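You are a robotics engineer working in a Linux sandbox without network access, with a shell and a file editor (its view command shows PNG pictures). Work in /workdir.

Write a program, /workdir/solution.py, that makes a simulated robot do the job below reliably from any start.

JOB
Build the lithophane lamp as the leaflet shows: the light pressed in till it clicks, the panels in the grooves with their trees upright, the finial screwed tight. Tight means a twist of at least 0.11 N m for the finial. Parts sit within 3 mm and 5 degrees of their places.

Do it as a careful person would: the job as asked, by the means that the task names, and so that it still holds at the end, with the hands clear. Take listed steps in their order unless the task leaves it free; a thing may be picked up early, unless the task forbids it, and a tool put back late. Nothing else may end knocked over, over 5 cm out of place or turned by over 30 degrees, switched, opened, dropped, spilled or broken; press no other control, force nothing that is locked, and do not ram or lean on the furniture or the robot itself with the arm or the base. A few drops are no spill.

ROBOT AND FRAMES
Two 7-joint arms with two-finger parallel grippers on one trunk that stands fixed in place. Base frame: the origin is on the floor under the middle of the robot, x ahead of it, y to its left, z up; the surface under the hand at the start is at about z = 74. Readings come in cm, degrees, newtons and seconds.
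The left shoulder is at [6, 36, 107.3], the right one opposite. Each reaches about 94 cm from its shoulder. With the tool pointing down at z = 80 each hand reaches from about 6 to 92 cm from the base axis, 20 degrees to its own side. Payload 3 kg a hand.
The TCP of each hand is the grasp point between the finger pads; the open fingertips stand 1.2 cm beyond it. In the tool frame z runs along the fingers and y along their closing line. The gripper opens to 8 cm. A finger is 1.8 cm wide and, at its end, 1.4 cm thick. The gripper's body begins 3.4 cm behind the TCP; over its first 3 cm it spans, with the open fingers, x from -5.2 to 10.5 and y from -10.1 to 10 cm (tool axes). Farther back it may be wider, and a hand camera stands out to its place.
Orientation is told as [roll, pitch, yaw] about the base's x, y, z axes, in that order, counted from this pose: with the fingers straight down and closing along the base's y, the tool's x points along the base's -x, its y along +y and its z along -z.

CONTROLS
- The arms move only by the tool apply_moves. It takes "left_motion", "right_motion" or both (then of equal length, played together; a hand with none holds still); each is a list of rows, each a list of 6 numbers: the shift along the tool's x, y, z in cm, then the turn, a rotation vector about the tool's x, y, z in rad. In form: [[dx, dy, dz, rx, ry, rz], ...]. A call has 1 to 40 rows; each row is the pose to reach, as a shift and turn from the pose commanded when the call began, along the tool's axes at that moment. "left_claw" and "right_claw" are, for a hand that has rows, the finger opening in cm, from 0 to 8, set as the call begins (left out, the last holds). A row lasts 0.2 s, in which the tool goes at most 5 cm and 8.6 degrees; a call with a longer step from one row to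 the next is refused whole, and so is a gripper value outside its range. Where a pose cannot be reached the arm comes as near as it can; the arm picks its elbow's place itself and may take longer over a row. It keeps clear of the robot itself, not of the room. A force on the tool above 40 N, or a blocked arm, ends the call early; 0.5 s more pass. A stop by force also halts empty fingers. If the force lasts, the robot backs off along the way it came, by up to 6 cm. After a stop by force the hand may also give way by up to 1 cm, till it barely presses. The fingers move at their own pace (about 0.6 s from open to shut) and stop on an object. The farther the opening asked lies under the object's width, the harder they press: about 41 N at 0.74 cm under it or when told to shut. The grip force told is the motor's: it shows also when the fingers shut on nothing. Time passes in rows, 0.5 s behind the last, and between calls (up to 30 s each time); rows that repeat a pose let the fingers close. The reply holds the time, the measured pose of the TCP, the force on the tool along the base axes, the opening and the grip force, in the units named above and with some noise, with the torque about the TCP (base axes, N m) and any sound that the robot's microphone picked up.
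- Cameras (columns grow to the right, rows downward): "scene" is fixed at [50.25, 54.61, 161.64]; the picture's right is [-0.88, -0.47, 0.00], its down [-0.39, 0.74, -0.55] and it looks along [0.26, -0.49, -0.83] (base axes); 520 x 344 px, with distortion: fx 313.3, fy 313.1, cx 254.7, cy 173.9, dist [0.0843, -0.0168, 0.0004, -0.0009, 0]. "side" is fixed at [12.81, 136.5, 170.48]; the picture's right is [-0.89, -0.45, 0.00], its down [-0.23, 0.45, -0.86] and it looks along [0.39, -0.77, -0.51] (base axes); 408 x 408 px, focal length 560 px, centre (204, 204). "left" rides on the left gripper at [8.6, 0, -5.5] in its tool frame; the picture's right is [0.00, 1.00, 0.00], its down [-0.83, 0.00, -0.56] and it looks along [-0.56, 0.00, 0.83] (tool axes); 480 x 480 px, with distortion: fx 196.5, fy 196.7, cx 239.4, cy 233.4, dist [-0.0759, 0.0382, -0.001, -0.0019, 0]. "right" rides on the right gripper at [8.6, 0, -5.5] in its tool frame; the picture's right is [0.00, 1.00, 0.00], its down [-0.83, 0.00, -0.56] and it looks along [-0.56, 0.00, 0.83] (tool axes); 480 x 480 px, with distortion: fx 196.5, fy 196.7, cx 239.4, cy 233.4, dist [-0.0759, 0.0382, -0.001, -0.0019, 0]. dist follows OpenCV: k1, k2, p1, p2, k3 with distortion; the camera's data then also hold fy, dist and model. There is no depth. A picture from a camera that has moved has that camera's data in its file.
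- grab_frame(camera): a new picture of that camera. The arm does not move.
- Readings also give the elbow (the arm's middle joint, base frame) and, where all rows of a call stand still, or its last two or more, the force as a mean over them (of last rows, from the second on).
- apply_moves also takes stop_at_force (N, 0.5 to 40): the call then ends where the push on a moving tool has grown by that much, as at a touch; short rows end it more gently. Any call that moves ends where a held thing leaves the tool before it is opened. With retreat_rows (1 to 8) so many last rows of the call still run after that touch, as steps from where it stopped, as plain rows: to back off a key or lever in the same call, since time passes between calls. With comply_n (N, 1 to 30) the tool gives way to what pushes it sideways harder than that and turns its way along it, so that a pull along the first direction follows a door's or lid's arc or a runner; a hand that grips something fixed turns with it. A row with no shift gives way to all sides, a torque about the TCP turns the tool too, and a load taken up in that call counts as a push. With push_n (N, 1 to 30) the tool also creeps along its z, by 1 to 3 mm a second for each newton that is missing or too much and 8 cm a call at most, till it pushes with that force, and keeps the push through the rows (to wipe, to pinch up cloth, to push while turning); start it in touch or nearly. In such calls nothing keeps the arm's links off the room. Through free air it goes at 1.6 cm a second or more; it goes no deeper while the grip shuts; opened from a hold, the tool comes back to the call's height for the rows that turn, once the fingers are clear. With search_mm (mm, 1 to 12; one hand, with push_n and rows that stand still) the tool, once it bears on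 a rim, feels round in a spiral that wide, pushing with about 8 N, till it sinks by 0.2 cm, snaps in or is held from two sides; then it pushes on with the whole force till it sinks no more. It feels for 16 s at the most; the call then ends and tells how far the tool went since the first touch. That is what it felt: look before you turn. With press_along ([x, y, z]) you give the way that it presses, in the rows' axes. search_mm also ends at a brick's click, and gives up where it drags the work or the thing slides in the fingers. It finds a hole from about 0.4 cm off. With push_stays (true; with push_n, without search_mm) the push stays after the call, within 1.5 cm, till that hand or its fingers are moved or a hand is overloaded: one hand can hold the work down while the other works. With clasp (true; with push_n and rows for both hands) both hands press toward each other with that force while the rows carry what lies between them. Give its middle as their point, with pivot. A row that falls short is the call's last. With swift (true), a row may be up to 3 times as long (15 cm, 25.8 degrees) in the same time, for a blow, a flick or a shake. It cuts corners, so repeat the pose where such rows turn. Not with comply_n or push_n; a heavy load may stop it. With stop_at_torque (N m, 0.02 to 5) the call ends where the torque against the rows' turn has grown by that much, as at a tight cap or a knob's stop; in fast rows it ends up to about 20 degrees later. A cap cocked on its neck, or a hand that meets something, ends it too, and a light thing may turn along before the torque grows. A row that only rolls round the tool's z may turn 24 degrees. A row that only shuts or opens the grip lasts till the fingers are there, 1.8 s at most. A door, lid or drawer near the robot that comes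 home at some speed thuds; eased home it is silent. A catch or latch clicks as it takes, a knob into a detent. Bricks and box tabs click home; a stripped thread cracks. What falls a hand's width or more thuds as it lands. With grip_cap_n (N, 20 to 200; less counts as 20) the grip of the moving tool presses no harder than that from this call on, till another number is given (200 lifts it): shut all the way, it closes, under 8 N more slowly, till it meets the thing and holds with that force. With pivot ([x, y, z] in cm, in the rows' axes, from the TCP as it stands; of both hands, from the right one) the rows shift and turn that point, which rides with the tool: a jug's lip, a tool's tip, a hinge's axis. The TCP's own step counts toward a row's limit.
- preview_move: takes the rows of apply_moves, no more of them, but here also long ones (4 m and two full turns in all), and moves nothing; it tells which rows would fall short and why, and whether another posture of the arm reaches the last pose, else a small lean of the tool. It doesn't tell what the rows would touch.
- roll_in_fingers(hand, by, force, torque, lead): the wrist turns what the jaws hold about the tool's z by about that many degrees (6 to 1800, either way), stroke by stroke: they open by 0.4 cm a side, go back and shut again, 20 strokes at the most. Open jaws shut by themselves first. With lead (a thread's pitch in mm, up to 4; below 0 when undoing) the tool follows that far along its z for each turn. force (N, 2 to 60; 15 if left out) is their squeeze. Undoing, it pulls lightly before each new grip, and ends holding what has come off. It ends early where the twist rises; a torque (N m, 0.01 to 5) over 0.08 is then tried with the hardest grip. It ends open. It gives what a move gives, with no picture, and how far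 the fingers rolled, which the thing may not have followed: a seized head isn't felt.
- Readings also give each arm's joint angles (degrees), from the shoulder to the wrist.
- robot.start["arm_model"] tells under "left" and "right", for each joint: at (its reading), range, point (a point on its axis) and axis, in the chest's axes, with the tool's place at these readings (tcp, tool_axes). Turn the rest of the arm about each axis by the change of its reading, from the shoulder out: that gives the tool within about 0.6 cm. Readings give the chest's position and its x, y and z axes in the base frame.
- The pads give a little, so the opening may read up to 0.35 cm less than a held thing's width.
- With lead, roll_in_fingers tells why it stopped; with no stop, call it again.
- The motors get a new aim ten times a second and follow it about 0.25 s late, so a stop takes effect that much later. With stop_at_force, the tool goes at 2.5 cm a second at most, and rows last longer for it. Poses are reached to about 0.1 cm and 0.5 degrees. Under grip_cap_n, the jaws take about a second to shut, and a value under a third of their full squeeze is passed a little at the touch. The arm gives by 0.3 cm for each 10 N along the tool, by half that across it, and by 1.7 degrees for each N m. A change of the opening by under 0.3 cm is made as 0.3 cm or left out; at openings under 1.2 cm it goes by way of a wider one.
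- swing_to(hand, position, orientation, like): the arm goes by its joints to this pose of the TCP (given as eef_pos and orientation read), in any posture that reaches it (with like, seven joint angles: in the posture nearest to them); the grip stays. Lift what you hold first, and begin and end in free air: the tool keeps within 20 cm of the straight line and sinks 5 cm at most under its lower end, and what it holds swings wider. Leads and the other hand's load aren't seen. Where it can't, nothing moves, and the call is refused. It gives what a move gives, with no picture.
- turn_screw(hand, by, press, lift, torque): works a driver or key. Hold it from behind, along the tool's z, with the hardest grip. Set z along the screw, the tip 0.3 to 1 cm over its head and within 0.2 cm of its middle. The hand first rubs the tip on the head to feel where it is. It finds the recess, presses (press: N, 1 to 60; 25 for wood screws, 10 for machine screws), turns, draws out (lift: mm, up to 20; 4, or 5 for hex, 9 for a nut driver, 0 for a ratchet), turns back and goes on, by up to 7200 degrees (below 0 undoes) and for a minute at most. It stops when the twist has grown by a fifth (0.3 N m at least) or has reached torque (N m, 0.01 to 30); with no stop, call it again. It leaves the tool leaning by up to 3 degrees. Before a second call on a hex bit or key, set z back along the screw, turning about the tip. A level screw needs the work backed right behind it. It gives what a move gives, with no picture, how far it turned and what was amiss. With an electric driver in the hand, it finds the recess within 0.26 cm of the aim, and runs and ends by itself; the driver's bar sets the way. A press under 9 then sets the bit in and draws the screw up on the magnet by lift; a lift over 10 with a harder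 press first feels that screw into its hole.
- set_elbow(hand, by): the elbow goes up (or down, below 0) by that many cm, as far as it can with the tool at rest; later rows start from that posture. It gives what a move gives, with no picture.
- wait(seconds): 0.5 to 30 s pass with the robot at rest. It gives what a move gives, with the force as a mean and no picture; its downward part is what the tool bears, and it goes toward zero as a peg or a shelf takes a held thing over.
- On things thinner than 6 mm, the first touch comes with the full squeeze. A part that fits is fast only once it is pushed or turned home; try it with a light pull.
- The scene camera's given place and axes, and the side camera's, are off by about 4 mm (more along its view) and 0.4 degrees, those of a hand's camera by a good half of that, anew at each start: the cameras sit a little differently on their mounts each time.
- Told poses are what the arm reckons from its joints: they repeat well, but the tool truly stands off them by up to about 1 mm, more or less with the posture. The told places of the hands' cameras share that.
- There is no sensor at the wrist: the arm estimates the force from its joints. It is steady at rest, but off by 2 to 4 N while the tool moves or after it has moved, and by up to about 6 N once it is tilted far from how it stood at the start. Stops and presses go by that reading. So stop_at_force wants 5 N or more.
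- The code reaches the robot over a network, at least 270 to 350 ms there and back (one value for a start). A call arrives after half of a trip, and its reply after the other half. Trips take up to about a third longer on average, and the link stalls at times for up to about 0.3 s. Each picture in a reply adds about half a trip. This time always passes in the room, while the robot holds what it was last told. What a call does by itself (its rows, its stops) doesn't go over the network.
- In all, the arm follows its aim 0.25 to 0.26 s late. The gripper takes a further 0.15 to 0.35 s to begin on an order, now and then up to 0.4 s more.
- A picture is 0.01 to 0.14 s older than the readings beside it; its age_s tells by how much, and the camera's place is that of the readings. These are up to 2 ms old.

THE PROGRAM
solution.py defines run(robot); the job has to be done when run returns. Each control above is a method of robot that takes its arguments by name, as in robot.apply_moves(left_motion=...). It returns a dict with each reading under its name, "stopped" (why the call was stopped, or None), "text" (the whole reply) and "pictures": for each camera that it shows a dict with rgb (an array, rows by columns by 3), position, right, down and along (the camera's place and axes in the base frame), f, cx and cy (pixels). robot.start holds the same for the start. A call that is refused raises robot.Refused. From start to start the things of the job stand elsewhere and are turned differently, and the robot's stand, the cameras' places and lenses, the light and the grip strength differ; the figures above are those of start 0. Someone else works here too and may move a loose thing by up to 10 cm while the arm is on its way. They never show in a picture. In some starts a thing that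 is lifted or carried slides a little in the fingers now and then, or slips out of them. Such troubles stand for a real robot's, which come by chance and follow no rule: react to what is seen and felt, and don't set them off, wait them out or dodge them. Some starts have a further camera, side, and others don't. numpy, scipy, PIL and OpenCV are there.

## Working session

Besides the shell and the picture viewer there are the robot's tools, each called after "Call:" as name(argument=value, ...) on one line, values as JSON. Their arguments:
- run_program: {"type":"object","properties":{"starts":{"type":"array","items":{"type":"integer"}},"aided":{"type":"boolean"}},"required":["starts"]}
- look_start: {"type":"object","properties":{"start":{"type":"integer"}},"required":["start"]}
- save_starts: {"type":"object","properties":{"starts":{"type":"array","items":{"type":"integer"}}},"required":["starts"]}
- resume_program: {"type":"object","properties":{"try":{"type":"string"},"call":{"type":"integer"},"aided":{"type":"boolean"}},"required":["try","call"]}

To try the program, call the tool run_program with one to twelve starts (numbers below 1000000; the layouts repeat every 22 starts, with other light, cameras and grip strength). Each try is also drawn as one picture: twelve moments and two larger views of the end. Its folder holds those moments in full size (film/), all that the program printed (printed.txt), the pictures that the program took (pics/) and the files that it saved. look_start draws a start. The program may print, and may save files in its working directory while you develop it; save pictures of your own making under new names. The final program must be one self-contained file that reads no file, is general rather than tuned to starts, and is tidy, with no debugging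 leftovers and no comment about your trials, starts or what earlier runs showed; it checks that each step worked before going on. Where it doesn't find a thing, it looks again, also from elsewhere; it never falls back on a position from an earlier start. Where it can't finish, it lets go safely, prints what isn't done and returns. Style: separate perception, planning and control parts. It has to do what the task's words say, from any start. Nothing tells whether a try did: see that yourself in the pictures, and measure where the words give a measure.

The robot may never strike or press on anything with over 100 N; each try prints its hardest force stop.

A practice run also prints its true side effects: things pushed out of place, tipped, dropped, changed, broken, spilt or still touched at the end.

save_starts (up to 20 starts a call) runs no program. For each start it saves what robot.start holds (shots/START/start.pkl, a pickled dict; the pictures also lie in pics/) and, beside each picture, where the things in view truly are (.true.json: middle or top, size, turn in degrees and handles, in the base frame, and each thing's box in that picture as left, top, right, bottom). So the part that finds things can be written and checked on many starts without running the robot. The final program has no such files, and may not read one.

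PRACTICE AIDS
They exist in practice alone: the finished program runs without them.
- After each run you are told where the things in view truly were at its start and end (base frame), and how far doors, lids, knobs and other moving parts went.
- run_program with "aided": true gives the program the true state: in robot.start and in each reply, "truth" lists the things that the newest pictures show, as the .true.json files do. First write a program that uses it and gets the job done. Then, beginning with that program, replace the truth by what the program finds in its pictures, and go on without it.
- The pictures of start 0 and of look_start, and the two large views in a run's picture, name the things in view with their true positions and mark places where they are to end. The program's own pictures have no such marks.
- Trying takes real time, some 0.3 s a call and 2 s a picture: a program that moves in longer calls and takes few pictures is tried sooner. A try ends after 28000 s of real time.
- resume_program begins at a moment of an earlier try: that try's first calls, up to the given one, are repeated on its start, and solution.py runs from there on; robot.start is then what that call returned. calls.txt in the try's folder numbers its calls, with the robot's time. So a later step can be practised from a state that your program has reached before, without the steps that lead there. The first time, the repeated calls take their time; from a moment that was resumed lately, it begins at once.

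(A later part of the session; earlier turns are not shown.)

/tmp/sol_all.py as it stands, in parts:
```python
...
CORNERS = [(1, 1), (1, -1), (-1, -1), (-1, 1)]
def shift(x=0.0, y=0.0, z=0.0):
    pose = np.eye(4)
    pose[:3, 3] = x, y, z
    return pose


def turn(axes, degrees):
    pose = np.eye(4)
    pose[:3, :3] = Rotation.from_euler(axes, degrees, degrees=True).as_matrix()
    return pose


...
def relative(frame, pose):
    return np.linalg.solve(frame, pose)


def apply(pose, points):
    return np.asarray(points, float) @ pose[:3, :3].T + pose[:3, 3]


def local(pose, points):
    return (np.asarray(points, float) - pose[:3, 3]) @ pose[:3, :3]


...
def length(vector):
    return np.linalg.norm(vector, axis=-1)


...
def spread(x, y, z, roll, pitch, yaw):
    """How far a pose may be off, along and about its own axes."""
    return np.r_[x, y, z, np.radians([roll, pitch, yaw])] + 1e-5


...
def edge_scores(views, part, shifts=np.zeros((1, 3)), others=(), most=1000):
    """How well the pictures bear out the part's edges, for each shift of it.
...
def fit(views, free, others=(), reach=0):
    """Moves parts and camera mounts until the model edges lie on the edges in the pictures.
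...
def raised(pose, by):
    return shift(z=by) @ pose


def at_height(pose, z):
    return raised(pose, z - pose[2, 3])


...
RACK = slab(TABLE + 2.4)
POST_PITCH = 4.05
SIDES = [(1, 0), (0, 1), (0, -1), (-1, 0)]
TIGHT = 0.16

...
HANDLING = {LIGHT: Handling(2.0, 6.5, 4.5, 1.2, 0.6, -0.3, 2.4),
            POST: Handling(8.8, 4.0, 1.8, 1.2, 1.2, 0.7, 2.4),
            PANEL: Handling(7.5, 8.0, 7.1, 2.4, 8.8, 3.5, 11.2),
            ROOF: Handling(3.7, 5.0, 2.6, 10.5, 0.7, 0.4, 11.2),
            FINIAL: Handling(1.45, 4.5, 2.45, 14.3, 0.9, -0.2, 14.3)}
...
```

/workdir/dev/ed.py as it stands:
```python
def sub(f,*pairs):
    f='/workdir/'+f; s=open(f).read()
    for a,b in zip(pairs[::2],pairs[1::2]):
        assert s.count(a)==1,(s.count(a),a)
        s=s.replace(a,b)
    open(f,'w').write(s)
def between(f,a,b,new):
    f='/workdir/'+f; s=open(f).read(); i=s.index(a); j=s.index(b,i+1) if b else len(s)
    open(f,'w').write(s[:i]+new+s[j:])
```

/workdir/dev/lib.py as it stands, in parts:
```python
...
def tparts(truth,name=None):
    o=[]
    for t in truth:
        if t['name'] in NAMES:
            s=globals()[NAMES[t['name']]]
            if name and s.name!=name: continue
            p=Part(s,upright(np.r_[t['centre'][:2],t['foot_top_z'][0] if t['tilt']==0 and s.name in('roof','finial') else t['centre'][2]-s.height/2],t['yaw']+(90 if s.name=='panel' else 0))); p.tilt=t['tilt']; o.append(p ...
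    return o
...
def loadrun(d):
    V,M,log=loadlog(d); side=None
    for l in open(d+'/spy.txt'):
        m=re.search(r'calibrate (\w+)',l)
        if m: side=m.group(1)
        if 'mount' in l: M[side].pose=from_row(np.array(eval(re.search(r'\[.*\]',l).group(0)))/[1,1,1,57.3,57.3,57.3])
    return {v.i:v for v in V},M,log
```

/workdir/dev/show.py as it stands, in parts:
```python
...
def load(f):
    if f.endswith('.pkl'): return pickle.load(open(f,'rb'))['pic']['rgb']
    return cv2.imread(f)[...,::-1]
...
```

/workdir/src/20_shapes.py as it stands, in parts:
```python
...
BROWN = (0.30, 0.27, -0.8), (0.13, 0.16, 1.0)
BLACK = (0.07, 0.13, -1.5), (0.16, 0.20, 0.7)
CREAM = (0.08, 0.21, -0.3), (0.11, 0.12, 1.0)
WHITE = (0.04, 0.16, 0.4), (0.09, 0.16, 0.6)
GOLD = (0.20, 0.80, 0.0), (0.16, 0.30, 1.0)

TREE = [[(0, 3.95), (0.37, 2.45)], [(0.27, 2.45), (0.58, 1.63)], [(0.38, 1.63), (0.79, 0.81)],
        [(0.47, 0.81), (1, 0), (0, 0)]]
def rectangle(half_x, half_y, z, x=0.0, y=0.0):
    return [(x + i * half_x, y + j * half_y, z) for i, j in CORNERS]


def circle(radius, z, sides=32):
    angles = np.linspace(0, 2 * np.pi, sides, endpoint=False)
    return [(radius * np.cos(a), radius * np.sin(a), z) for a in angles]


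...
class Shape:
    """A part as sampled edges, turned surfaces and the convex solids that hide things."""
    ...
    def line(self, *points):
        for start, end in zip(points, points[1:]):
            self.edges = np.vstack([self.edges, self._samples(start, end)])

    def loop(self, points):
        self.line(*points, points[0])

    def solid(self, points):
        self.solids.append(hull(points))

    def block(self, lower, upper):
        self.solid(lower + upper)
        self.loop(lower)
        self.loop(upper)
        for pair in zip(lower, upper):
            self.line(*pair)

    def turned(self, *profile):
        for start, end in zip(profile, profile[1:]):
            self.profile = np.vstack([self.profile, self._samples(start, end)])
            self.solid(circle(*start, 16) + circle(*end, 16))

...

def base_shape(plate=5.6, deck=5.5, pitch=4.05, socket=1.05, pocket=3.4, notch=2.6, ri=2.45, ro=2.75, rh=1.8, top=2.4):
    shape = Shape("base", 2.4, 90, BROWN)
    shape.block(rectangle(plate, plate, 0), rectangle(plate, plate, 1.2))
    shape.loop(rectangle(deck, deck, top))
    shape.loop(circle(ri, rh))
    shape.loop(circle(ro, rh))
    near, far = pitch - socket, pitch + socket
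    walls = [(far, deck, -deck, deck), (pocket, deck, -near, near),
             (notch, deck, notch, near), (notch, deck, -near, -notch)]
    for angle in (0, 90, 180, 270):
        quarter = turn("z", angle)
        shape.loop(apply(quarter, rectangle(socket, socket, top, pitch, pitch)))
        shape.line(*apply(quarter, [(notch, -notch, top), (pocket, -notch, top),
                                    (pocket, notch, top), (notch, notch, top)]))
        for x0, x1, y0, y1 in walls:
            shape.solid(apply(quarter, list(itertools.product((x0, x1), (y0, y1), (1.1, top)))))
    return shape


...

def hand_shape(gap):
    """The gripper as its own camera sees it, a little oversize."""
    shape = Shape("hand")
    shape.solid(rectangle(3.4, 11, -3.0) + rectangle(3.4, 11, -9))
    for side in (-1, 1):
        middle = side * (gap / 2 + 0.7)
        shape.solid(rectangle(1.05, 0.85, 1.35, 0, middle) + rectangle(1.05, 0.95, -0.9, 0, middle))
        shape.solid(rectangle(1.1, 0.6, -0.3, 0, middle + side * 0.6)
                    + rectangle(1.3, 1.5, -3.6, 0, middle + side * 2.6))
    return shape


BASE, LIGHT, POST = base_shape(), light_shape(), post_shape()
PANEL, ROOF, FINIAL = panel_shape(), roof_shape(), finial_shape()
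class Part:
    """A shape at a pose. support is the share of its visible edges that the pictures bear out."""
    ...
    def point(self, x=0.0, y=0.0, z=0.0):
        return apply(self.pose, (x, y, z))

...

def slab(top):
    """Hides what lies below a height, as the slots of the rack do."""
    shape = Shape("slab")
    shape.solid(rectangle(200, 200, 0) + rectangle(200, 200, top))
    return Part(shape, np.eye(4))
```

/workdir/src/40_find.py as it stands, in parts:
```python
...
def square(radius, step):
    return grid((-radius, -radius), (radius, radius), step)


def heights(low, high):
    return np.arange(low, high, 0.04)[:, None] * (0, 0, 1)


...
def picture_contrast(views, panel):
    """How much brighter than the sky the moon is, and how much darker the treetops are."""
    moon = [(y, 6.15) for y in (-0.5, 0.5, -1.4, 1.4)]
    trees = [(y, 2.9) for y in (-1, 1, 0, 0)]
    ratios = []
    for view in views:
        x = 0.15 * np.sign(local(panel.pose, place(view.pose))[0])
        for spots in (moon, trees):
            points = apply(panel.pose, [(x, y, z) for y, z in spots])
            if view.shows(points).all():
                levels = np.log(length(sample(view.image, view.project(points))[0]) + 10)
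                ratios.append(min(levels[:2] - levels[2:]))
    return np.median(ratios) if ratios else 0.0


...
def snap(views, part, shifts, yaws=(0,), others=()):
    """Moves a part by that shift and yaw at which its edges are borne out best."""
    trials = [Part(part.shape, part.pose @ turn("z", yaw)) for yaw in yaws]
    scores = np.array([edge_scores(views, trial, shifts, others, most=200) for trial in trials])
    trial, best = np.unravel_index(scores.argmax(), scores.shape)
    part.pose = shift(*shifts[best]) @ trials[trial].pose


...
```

```bash
cd /workdir && for s in 1 5 10; do echo == $s; grep -n -i -B2 -A2 "left the\|slip" runs/013_start$s/printed.txt | cut -c1-200 | head -20; done; grep -n "def pick" -A22 runs/013_start1/solution.py | cut -c1-200 | head -50; head -c 1500 runs/013_start1/calls.txt
```

```text
== 1
6-grooved post held since 91.5 now 98.4 slide [-0.09 -0.09  0.03] tilt 0 gap 1.79
7-   right 103.6 [63.1 -0.9 83.9] [63.15 -0.84 84.17] stopped in row 10 (right hand): the force on the tool changed by as much as was asked; the commanded pose now  None False
8:   right 118.2 [ 82.9 -25.   96. ] [ 82.89 -25.03  90.36] stopped in row 4 (right hand): the held thing left the tool; the commanded pose is now the measured one None False
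9-grooved post held since 116.5 now 124.3 slide [-7.43 -0.09  3.88] tilt 0 gap 0.0
10-LOST
== 5
10-grooved post held since 148.2 now 156.9 slide [ 0.02 -0.04 -0.04] tilt 0 gap 1.8
11-picture panel held since 175.7 now 181.9 slide [-0.02 -0.03  0.04] tilt 0 gap 7.09
12:   right 204.6 [77.2 -8.9 95. ] [77.14 -8.91 89.2 ] stopped in row 4 (right hand): the held thing left the tool; the commanded pose is now the measured one None False
13-picture panel held since 203.0 now 209.2 slide [ 4.82 -3.99  9.21] tilt 0 gap 0.0
14-LOST
== 10
7-grooved post held since 67.1 now 75.2 slide [ 0.01 -0.    0.01] tilt 0 gap 1.79
8-   right 80.5 [63.2  7.2 83.9] [63.25  7.24 84.19] stopped in row 10 (right hand): the force on the tool changed by as much as was asked; the commanded pose now  None False
9:   right 95.1 [ 74.6 -18.   96. ] [ 74.58 -18.    90.55] stopped in row 4 (right hand): the held thing left the tool; the commanded pose is now the measured one None False
10-grooved post held since 93.5 now 99.9 slide [0.09 8.06 2.19] tilt 0 gap 0.0
11-LOST
61:    def pick(H,name,p0,tilt,dz,claw,zc):
62-        p,y,_=near(robot.start,name,p0); R=tool(y,tilt)
63-        H.go([*p[:2],max(91,H.p[2])] if H is A else p+Z(dz+9),R,claw=claw); H.go(p+Z(dz+4.5),R); o=snap(H,name.split()[-1]+'_hover')
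64-        p1,y,tl=near(o,name,p)
65-        if np.linalg.norm(p1-p)>0.3: print('MOVED',name,p,p1,y,tl,H.last['time_s']); R=tool(y,tilt); H.go(p1+Z(dz+4.5),R)
66-        o=H.go(p1+Z(dz),R,step=1); p2,_,_=near(o,name,p1)
67-        if np.linalg.norm(p2-p1)>0.3: print('MOVED LATE',name,p1,p2)
68-        o=H.grip(0); rel=H.R.T@(near(o,name,p1)[0]-H.p)
69-        H.go([*p1[:2],zc],R,step=2)
70-        return rel,o['time_s']
71-    def check(H,name,rel,tag):
72-        o=snap(H,name.split()[-1]+'_held'); p,y,tl=near(o,name,H.p+H.R@rel[0]); d=H.R.T@(p-H.p)-rel[0]
73-        print(name,'held since',rel[1],'now',H.last['time_s'],'slide',d.round(2),'tilt',tl,'gap',H.last[H.h+'_finger_gap'])
74-        if H.last[H.h+'_finger_gap']<0.5 or np.linalg.norm(d)>2: print('LOST'); tr(H.snap(None,'scene'),[name]); return None,None
75-        return o,p
76-    r=pick(L,'puck light',Z(0),12,1.1,7,81)
77-    b,by,_=near(robot.start,'lamp base',Z(0)); R=tool(by,12)
78-    L.go(b+Z(5),R,step=2.5); o,p=check(L,'puck light',r,'')
79-    if o is None: return
80-    b1,by,_=near(o,'lamp base',b)
81-    if np.linalg.norm(b1-b)>0.3: print('MOVED base',b,b1)
82-    b=b1; aim=L.cp+(b-p)*[1,1,0]; L.go(aim,R); L.go([*aim[:2],77.7],R,step=.3,stop_at_force=6); L.grip(6); L.go(b+Z(6),R); L.grip(0); snap(L,'puck_in')
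83-    L.go(b+Z(2.0),R,step=0.1,stop_at_force=28); L.go(b+Z(6),R); L.grip(6.5); L.go(b+Z(2.6),R); L.grip(0)
1 2.9 s apply_moves
2 4.3 s apply_moves
3 4.7 s grab_frame
4 6.9 s apply_moves
5 9.3 s apply_moves
6 11.0 s apply_moves
7 13.6 s apply_moves
8 14.0 s grab_frame
9 15.4 s apply_moves
10 18.2 s apply_moves
11 20.7 s apply_moves
12 21.9 s apply_moves
13 24.8 s apply_moves
14 25.1 s grab_frame
15 34.3 s apply_moves
16 35.5 s apply_moves
17 38.4 s apply_moves
18 39.6 s apply_moves
19 42.1 s apply_moves
20 45.1 s apply_moves
21 49.0 s apply_moves
22 50.7 s apply_moves
23 52.1 s apply_moves
24 52.5 s grab_frame
25 56.5 s apply_moves
26 58.4 s apply_moves
27 60.0 s apply_moves
28 60.4 s grab_frame
29 62.6 s apply_moves
30 65.0 s apply_moves
31 67.5 s apply_moves
32 70.9 s apply_moves
33 73.0 s apply_moves
34 73.3 s grab_frame
35 73.8 s grab_frame
36 75.2 s apply_moves
37 78.1 s apply_moves
38 81.0 s apply_moves
39 82.4 s apply_moves
40 85.0 s apply_moves
41 86.2 s apply_moves
42 86.6 s grab_frame
43 88.8 s apply_moves
44 91.5 s apply_moves
45 93.9 s apply_moves
46 96.3 s apply_moves
47 98.4 s apply_moves
48 98.7 s grab_frame
49 99.2 s grab_frame
50 100.7 s apply_moves
51 103.6 s apply_moves
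52 106.0 s apply_moves
53 107.5 s apply_moves
54 110.3 s apply_moves
55 111.5 s apply_moves
56 111.9 s grab_frame
57 114.1 s apply_moves
58 116.5 s apply_moves
59 118.2 s apply_moves
60 122.2 s apply_moves
61 124.3 s apply_moves
62 124.6 s grab_frame
63 125.1 s grab_frame
64 126.9 s apply_moves
65 130.2 s apply_moves
66 131.6 s apply_moves
67 131.9 s grab_frame
68 134.1 s apply_moves
69 136.6 s ap
```

```bash
cd /workdir && cat > /tmp/c4.py <<'E'
import pickle,glob,re,collections
C=collections.Counter()
for f in glob.glob('runs/*/log.pkl'):
    try: log=pickle.load(open(f,'rb'))
    except Exception as e: continue
    for e in log:
        o=e[2] if isinstance(e,tuple) and len(e)==3 else None
        if isinstance(o,str): C['REF '+re.sub(r'-?[\d.]+','N',o)[:250]]+=1
        if isinstance(o,dict) and 'text' in o and e[0] not in('grab_frame','start'):
            for l in o['text'].split('\n'):
                if not l.startswith(('left_','right_','chest','time_s','left j','right j')): C[re.sub(r'-?[\d.]+','N',l).replace('right','left')[:330]]+=1
for k,v in C.most_common(30): print(v,k)
E
python /tmp/c4.py; grep -rhi "out of reach" runs/*/printed.txt | cut -c1-400 | head -3
```

```text
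55 stopped in row N (left hand): the force on the tool changed by as much as was asked; the commanded pose now lies on the row's line, as far along as the tool got
25 fingers rolled: N
25 strokes: N
6 heard: snap
4 stopped: the jaws are shut, and hold nothing
3 stopped: the twist at the wrist rose to the torque asked for
1 heard: thud
1 stopped: the grip shut on nothing
1 stopped: it turns too hard, or the strokes slip, at about N N m
left hand out of reach, approached as far as the arm can: row 11 (row 11: the arm is stretched; short by 2.3 cm and 0.0 degrees)
```

```bash
cd /workdir && cp -r src /tmp/src_018 && cat > /tmp/e1.py <<'E'
exec(open('/workdir/dev/ed.py').read())
between('src/20_shapes.py','def base_shape','def hand_shape','''def base_shape():
    shape = Shape("base", 2.4, 90, BROWN)
    deck, socket, pocket, notch, top = 5.5, 1.05, 3.4, 2.6, shape.height
    shape.block(rectangle(5.6, 5.6, 0), rectangle(5.6, 5.6, 1.2))
    shape.loop(rectangle(deck, deck, top))
    shape.loop(circle(2.45, 1.8))
    shape.loop(circle(2.75, 1.8))
    near, far = POST_PITCH - socket, POST_PITCH + socket
    walls = [(far, deck, -deck, deck), (pocket, deck, -near, near),
             (notch, deck, notch, near), (notch, deck, -near, -notch)]
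    for angle in (0, 90, 180, 270):
        quarter = turn("z", angle)
        shape.loop(apply(quarter, rectangle(socket, socket, top, POST_PITCH, POST_PITCH)))
        shape.line(*apply(quarter, [(notch, -notch, top), (pocket, -notch, top),
                                    (pocket, notch, top), (notch, notch, top)]))
        for x0, x1, y0, y1 in walls:
            shape.solid(apply(quarter, list(itertools.product((x0, x1), (y0, y1), (1.1, top)))))
    return shape


def light_shape():
    shape = Shape("light", 2.0, 0, WHITE)
    shape.turned((2.3, 0), (2.3, 1.9))
    for radius, z in ((2.3, 0), (2.3, 1.9), (1.9, 2.0)):
        shape.loop(circle(radius, z))
    return shape


def post_shape():
    shape = Shape("post", 10.0, 90, BLACK)
    for i, j in CORNERS:
        foot, neck, top = ([(i * x, j * y, z) for x, y in ((groove, 0.9), (0.9, 0.9), (0.9, groove), (groove, groove))]
                           for groove, z in ((0.2, 0), (0.2, 9.5), (0.3, 10)))
        shape.solid(foot + neck + top)
        shape.line(*foot[:3])
        shape.loop(top)
        for corner in range(3):
            shape.line(foot[corner], neck[corner], top[corner])
    shape.loop(rectangle(0.3, 0.3, 10))
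    shape.solid(rectangle(0.3, 0.3, 0) + rectangle(0.3, 0.3, 10))
    return shape


def panel_shape():
    shape = Shape("panel", 8.0, 180, CREAM)
    shape.block(rectangle(0.15, 3.55, 0), rectangle(0.15, 3.55, 8))
    for x in (-0.15, 0.15):
        shape.line((x, -3, 3), (x, -3, 7.63), (x, 3, 7.63), (x, 3, 3))
        shape.loop([(x, y, MOON_HEIGHT + z) for y, z, _ in circle(0.94, 0, 24)])
        for trunk, size in ((-1.92, 0.77), (0, 1), (1.92, 0.77)):
            for side, bough in itertools.product((-1, 1), TREE):
                shape.line(*[(x, trunk + side * size * y, 0.95 + size * z) for y, z in bough])
    return shape


def roof_shape():
    shape = Shape("roof", 4.7, 90, BROWN)
    shape.solid(rectangle(5.3, 5.3, 0) + rectangle(5.3, 5.3, 1))
    shape.block(rectangle(5.63, 5.63, 1), rectangle(1.3, 1.3, 2.35))
    shape.block(rectangle(1.3, 1.3, 2.35), rectangle(1.3, 1.3, 3.8))
    shape.turned((0.36, 3.8), (0.36, 4.7))
    shape.loop(circle(0.36, 3.8, 12))
    return shape


def finial_shape():
    shape = Shape("finial", 3.1, 0, GOLD)
    shape.turned((1.24, 0), (1.24, 1.25), (0.62, 1.72), (0.81, 2.35), (0.16, 3.15))
    for radius, z in ((1.24, 0), (1.24, 1.25), (0.81, 2.35)):
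        shape.loop(circle(radius, z, 24))
    return shape


''')
sub('src/20_shapes.py','TREE = [[','POST_PITCH = 4.05\nMOON_HEIGHT = 6.15\nTREE = [[',
'rectangle(3.4, 11, -3.0) + rectangle(3.4, 11, -9)','rectangle(1.5, 11, -3.3) + rectangle(1.5, 11, -9)',
'def slab(top):','''def joined(parts):
    """Several parts as one, at the pose of the first."""
    shape = Shape("lamp", symmetry=90)
    for part in parts:
        pose, edges = relative(parts[0].pose, part.pose), part.shape.edges
        shape.edges = np.vstack([shape.edges, np.c_[apply(pose, edges[:, :3]), edges[:, 3:] @ pose[:3, :3].T]])
        shape.solids += [planes @ np.linalg.inv(pose) for planes in part.shape.solids]
    return Part(shape, parts[0].pose)


def slab(top):''')
sub('src/40_find.py','(y, 6.15)','(y, MOON_HEIGHT)')
E
python /tmp/e1.py && cat > /tmp/c5.py <<'E'
exec(open('/workdir/dev/lib.py').read())
rng=np.random.default_rng(0)
for d in sys.argv[1:]:
  V,M,log=loadrun(d)
  for i,v in V.items():
    if i<100 or not v.truth: continue
    P=tparts(v.truth); B=[p for p in P if p.shape is BASE]
    if not B: continue
    b=B[0]; tcp=v.hand.point()
    held=[p for p in P if p.shape in HANDLING and abs(v.gap-HANDLING[p.shape].width)<.35 and length(p.point(z=HANDLING[p.shape].grip)-tcp)<1]
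    if not held: continue
    h=held[0]
    built=[p for p in P if p is not b and p is not h and abs(local(b.pose,p.point())[:2]).max()<5]
    for p in built:
        if p.shape is ROOF: p.pose=at_height(p.pose,84.5)
    w=joined([b]+built); w.pose=shift(.2,-.2)@w.pose
    snap([v],w,square(.5,.1),(-2,0,2),[h]); fit([v],{w:spread(.3,.3,.05,.1,.1,3)},[h])
    f=joined([b]+built); a=rng.uniform(0,6.28); f.pose=shift(*(rng.uniform(1.5,6)*np.array([np.cos(a),np.sin(a)])))@f.pose
    snap([v],f,square(.5,.1),(-2,0,2),[h]); fit([v],{f:spread(.3,.3,.05,.1,.1,3)},[h])
    t=h.point(); L=[b]+built
    h.pose=raised(h.pose,rng.uniform(0,.7))
    fit([v],{h:spread(.06,.05,0,.4,.5,1 if h.shape.symmetry else 0)},L)
    s=edge_scores([v],h,heights(-1.5,.3),L); k=s.argmax(); s2=max(x for j,x in enumerate(s) if abs(j-k)>4)
    snap([v],h,heights(-1.5,.3),others=L); fit([v],{h:spread(.06,.05,.2,.4,.5,1 if h.shape.symmetry else 0)},L)
    print(d[-2:],i,h.shape.name,'lamp',(w.point()-b.point()).round(2),'%.2f/%.2f'%(w.support,f.support),'held',(h.point()-t).round(2),'%.2f pk %.2f/%.2f'%(h.support,s.max(),s2))
E
python /tmp/c5.py runs/018_start6 runs/018_start1 runs/018_start14
```

```text
t6 110 post lamp [-0.15 -0.01 -0.04] 0.34/0.04 held [-0.04  0.02  0.03] 0.37 pk 0.21/0.15
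t6 113 post lamp [-0.08 -0.11  0.02] 0.37/0.04 held [-0.04 -0.04  0.09] 0.34 pk 0.19/0.11
t6 132 post lamp [-0.1  -0.03  0.11] 0.36/0.03 held [-0.03 -0.04  0.08] 0.36 pk 0.19/0.11
t6 135 post lamp [-0.05  0.05  0.05] 0.37/0.03 held [-0.02 -0.01  0.03] 0.38 pk 0.24/0.18
t6 154 post lamp [ 0.02 -0.01  0.04] 0.30/0.05 held [-0.   -0.08 -0.1 ] 0.29 pk 0.14/0.11
t6 157 post lamp [ 0.04 -0.09  0.13] 0.31/0.06 held [-0.05 -0.02  0.07] 0.33 pk 0.23/0.15
t6 176 post lamp [-0.03 -0.09  0.03] 0.39/0.02 held [0.   0.04 0.04] 0.39 pk 0.20/0.15
t6 179 post lamp [-0.09 -0.1   0.1 ] 0.26/0.03 held [ 0.01 -0.04  0.09] 0.40 pk 0.20/0.12
t6 181 post lamp [-0.02 -0.08  0.03] 0.30/0.04 held [ 0.02 -0.01  0.04] 0.39 pk 0.23/0.18
t6 184 post lamp [-0.02 -0.11  0.01] 0.33/0.04 held [ 0.01 -0.05  0.05] 0.40 pk 0.21/0.12
t6 186 post lamp [-0.03 -0.09  0.03] 0.33/0.04 held [0.01 0.01 0.1 ] 0.41 pk 0.24/0.15
t6 189 post lamp [-0.05 -0.16  0.01] 0.34/0.04 held [ 0.01 -0.04  0.12] 0.41 pk 0.18/0.12
t6 191 post lamp [-0.08 -0.16  0.03] 0.34/0.03 held [ 0.01 -0.03  0.05] 0.40 pk 0.24/0.10
t6 194 post lamp [-0.02 -0.17  0.05] 0.33/0.02 held [-0.02 -0.03  0.04] 0.40 pk 0.19/0.14
t6 196 post lamp [-0.04 -0.18  0.08] 0.34/0.04 held [-0.03 -0.06  0.08] 0.39 pk 0.26/0.14
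t6 199 post lamp [-0.02 -0.13  0.06] 0.31/0.03 held [-0.05 -0.03  0.05] 0.40 pk 0.18/0.13
t6 201 post lamp [-0.03 -0.11  0.05] 0.28/0.03 held [-0.07 -0.04  0.1 ] 0.38 pk 0.22/0.12
t6 204 post lamp [-0.   -0.12  0.07] 0.28/0.06 held [ 0.02 -0.01  0.06] 0.40 pk 0.21/0.13
t6 208 post lamp [-0.1  -0.09  0.1 ] 0.29/0.03 held [-0.03  0.03  0.1 ] 0.33 pk 0.22/0.16
t6 211 post lamp [-0.12 -0.06  0.09] 0.33/0.10 held [ 0.02 -0.01  0.04] 0.29 pk 0.19/0.19
t6 230 panel lamp [-0.13  0.03  0.01] 0.31/0.01 held [-0.11 -0.07  0.11] 0.36 pk 0.30/0.05
t6 234 panel lamp [-0.1   0.03  0.05] 0.35/0.04 held [-0.07 -0.01  0.04] 0.28 pk 0.31/0.11
t6 253 panel lamp [-0.06 -0.05  0.04] 0.29/0.02 held [-0.   -0.12  0.05] 0.42 pk 0.32/0.05
t6 257 panel lamp [-0.02 -0.07  0.08] 0.34/0.02 held [ 0.   -0.09  0.12] 0.32 pk 0.33/0.11
t6 276 panel lamp [-0.02 -0.03  0.11] 0.20/0.02 held [ 0.01 -0.04  0.12] 0.42 pk 0.36/0.07
t6 280 panel lamp [ 0.01 -0.14  0.14] 0.25/0.03 held [-0.06 -0.12  0.02] 0.31 pk 0.20/0.09
t6 299 panel lamp [-0.13 -0.01  0.06] 0.21/0.05 held [-0.18 -0.07  0.02] 0.46 pk 0.43/0.10
t6 303 panel lamp [-0.13 -0.02  0.07] 0.28/0.04 held [-0.14 -0.07 -0.  ] 0.38 pk 0.33/0.07
t6 323 roof lamp [ 0.02  0.07 -0.05] 0.19/0.01 held [-0.11  0.03  0.31] 0.23 pk 0.15/0.08
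t6 326 roof lamp [-0.02  0.01 -0.01] 0.19/0.05 held [-0.1   0.03  0.13] 0.30 pk 0.29/0.04
t6 345 finial lamp [-0.02  0.07  0.06] 0.30/0.02 held [0.09 0.02 0.08] 0.24 pk 0.18/0.09
t6 348 finial lamp [-0.02  0.1   0.08] 0.31/0.02 held [0.02 0.05 0.09] 0.24 pk 0.22/0.05
t1 110 post lamp [ 0.03 -0.16 -0.06] 0.34/0.02 held [ 0.09 -0.05  0.06] 0.36 pk 0.20/0.13
t1 113 post lamp [ 0.03 -0.17 -0.03] 0.35/0.04 held [ 0.11 -0.01 -0.04] 0.37 pk 0.22/0.14
t1 132 post lamp [ 0.01 -0.12  0.05] 0.34/0.02 held [-0.02 -0.08  0.12] 0.35 pk 0.17/0.11
t1 135 post lamp [ 0.   -0.09  0.04] 0.35/0.04 held [-0.   -0.03  0.08] 0.35 pk 0.20/0.14
t1 154 post lamp [ 0.09 -0.14  0.01] 0.30/0.02 held [ 0.08 -0.05  0.02] 0.37 pk 0.21/0.13
t1 157 post lamp [ 0.09 -0.07  0.04] 0.34/0.03 held [ 0.1  -0.05  0.02] 0.35 pk 0.21/0.14
t1 176 post lamp [ 0.07 -0.11 -0.01] 0.36/0.04 held [ 0.11 -0.03  0.03] 0.39 pk 0.18/0.14
t1 179 post lamp [ 0.04 -0.13  0.02] 0.35/0.03 held [ 0.1  -0.09  0.05] 0.37 pk 0.21/0.14
t1 198 panel lamp [ 0.01 -0.05 -0.03] 0.31/0.02 held [-0.   -0.11  0.02] 0.38 pk 0.25/0.11
t1 202 panel lamp [-0.   -0.02  0.  ] 0.36/0.05 held [-0.   -0.08  0.14] 0.30 pk 0.34/0.05
t1 221 panel lamp [ 0.07 -0.09  0.  ] 0.30/0.01 held [ 0.1  -0.08  0.08] 0.45 pk 0.41/0.07
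t1 225 panel lamp [ 0.09 -0.09  0.02] 0.31/0.02 held [ 0.13 -0.1   0.03] 0.37 pk 0.35/0.05
t1 244 panel lamp [ 0.06 -0.11  0.03] 0.20/0.02 held [ 0.03 -0.18  0.05] 0.42 pk 0.34/0.07
t1 248 panel lamp [ 0.13 -0.17  0.09] 0.25/0.02 held [ 0.06 -0.16 -0.01] 0.32 pk 0.32/0.09
t1 267 panel lamp [-0.   -0.08  0.11] 0.22/0.04 held [-0.01 -0.07  0.02] 0.48 pk 0.47/0.11
t1 271 panel lamp [-0.07 -0.06  0.11] 0.27/0.01 held [-0.04 -0.04  0.05] 0.37 pk 0.38/0.12
t1 291 roof lamp [-0.08  0.02  0.07] 0.18/0.00 held [-0.04  0.09  0.05] 0.37 pk 0.37/0.03
t1 294 roof lamp [-0.06  0.03  0.07] 0.19/0.06 held [-0.05 -0.    0.06] 0.36 pk 0.31/0.07
t1 313 finial lamp [-0.05  0.02  0.08] 0.23/0.03 held [ 0.02 -0.03  0.09] 0.27 pk 0.21/0.07
t1 316 finial lamp [-0.02  0.03  0.07] 0.31/0.01 held [0.02 0.04 0.09] 0.24 pk 0.17/0.05
14 110 post lamp [-0.01  0.04 -0.04] 0.32/0.11 held [ 0.13 -0.02  0.07] 0.35 pk 0.19/0.11
14 113 post lamp [0.01 0.   0.04] 0.33/0.01 held [0.06 0.   0.05] 0.30 pk 0.17/0.11
14 132 post lamp [0.07 0.08 0.04] 0.34/0.04 held [-0.02  0.05  0.17] 0.30 pk 0.18/0.10
14 135 post lamp [0.1  0.12 0.  ] 0.34/0.05 held [0.02 0.04 0.09] 0.32 pk 0.23/0.13
14 154 post lamp [0.17 0.05 0.03] 0.28/0.02 held [ 0.13 -0.01  0.13] 0.28 pk 0.13/0.08
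14 157 post lamp [ 0.12 -0.03  0.1 ] 0.29/0.07 held [ 0.03 -0.01  0.04] 0.26 pk 0.14/0.11
14 176 post lamp [ 0.06 -0.04  0.09] 0.33/0.01 held [ 0.06 -0.01  0.1 ] 0.33 pk 0.16/0.10
14 179 post lamp [ 0.07 -0.04  0.08] 0.34/0.02 held [ 0.11 -0.02  0.08] 0.33 pk 0.14/0.11
14 181 post lamp [ 0.05 -0.06  0.08] 0.35/0.06 held [0.06 0.02 0.07] 0.34 pk 0.15/0.11
14 184 post lamp [ 0.05 -0.02  0.08] 0.35/0.02 held [0.12 0.03 0.12] 0.32 pk 0.14/0.08
14 203 panel lamp [0.01 0.1  0.05] 0.30/0.01 held [0.01 0.01 0.13] 0.35 pk 0.29/0.08
14 207 panel lamp [0.01 0.08 0.09] 0.31/0.05 held [-0.07  0.07  0.17] 0.27 pk 0.27/0.14
14 226 panel lamp [0.08 0.01 0.02] 0.27/0.05 held [0.13 0.03 0.13] 0.43 pk 0.34/0.15
14 230 panel lamp [ 0.05 -0.03  0.  ] 0.27/0.02 held [ 0.06 -0.03  0.13] 0.35 pk 0.37/0.07
14 249 panel lamp [0.11 0.06 0.09] 0.18/0.02 held [0.08 0.   0.08] 0.41 pk 0.34/0.06
14 253 panel lamp [ 0.11 -0.07  0.13] 0.23/0.07 held [ 0.09 -0.01  0.12] 0.31 pk 0.36/0.05
14 272 panel lamp [0.07 0.06 0.03] 0.21/0.00 held [0.02 0.06 0.05] 0.43 pk 0.38/0.11
14 275 panel lamp [0.05 0.08 0.05] 0.21/0.05 held [0.03 0.07 0.08] 0.42 pk 0.39/0.10
14 277 panel lamp [0.06 0.06 0.05] 0.20/0.04 held [-0.06  0.13  0.08] 0.42 pk 0.39/0.09
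14 281 panel lamp [-0.03  0.09  0.09] 0.25/0.06 held [-0.07  0.06  0.03] 0.34 pk 0.31/0.07
14 301 roof lamp [-0.06  0.02  0.05] 0.20/-0.00 held [-0.04 -0.06  0.05] 0.37 pk 0.28/0.02
14 304 roof lamp [-0.03  0.01  0.07] 0.19/0.01 held [-0.04 -0.01  0.14] 0.37 pk 0.37/0.03
14 323 finial lamp [-0.07 -0.01  0.1 ] 0.26/0.02 held [-0.03 -0.01  0.11] 0.25 pk 0.17/0.03
14 326 finial lamp [-0.03 -0.19  0.01] 0.21/0.01 held [-0.03 -0.03  0.13] 0.27 pk 0.21/0.10
```

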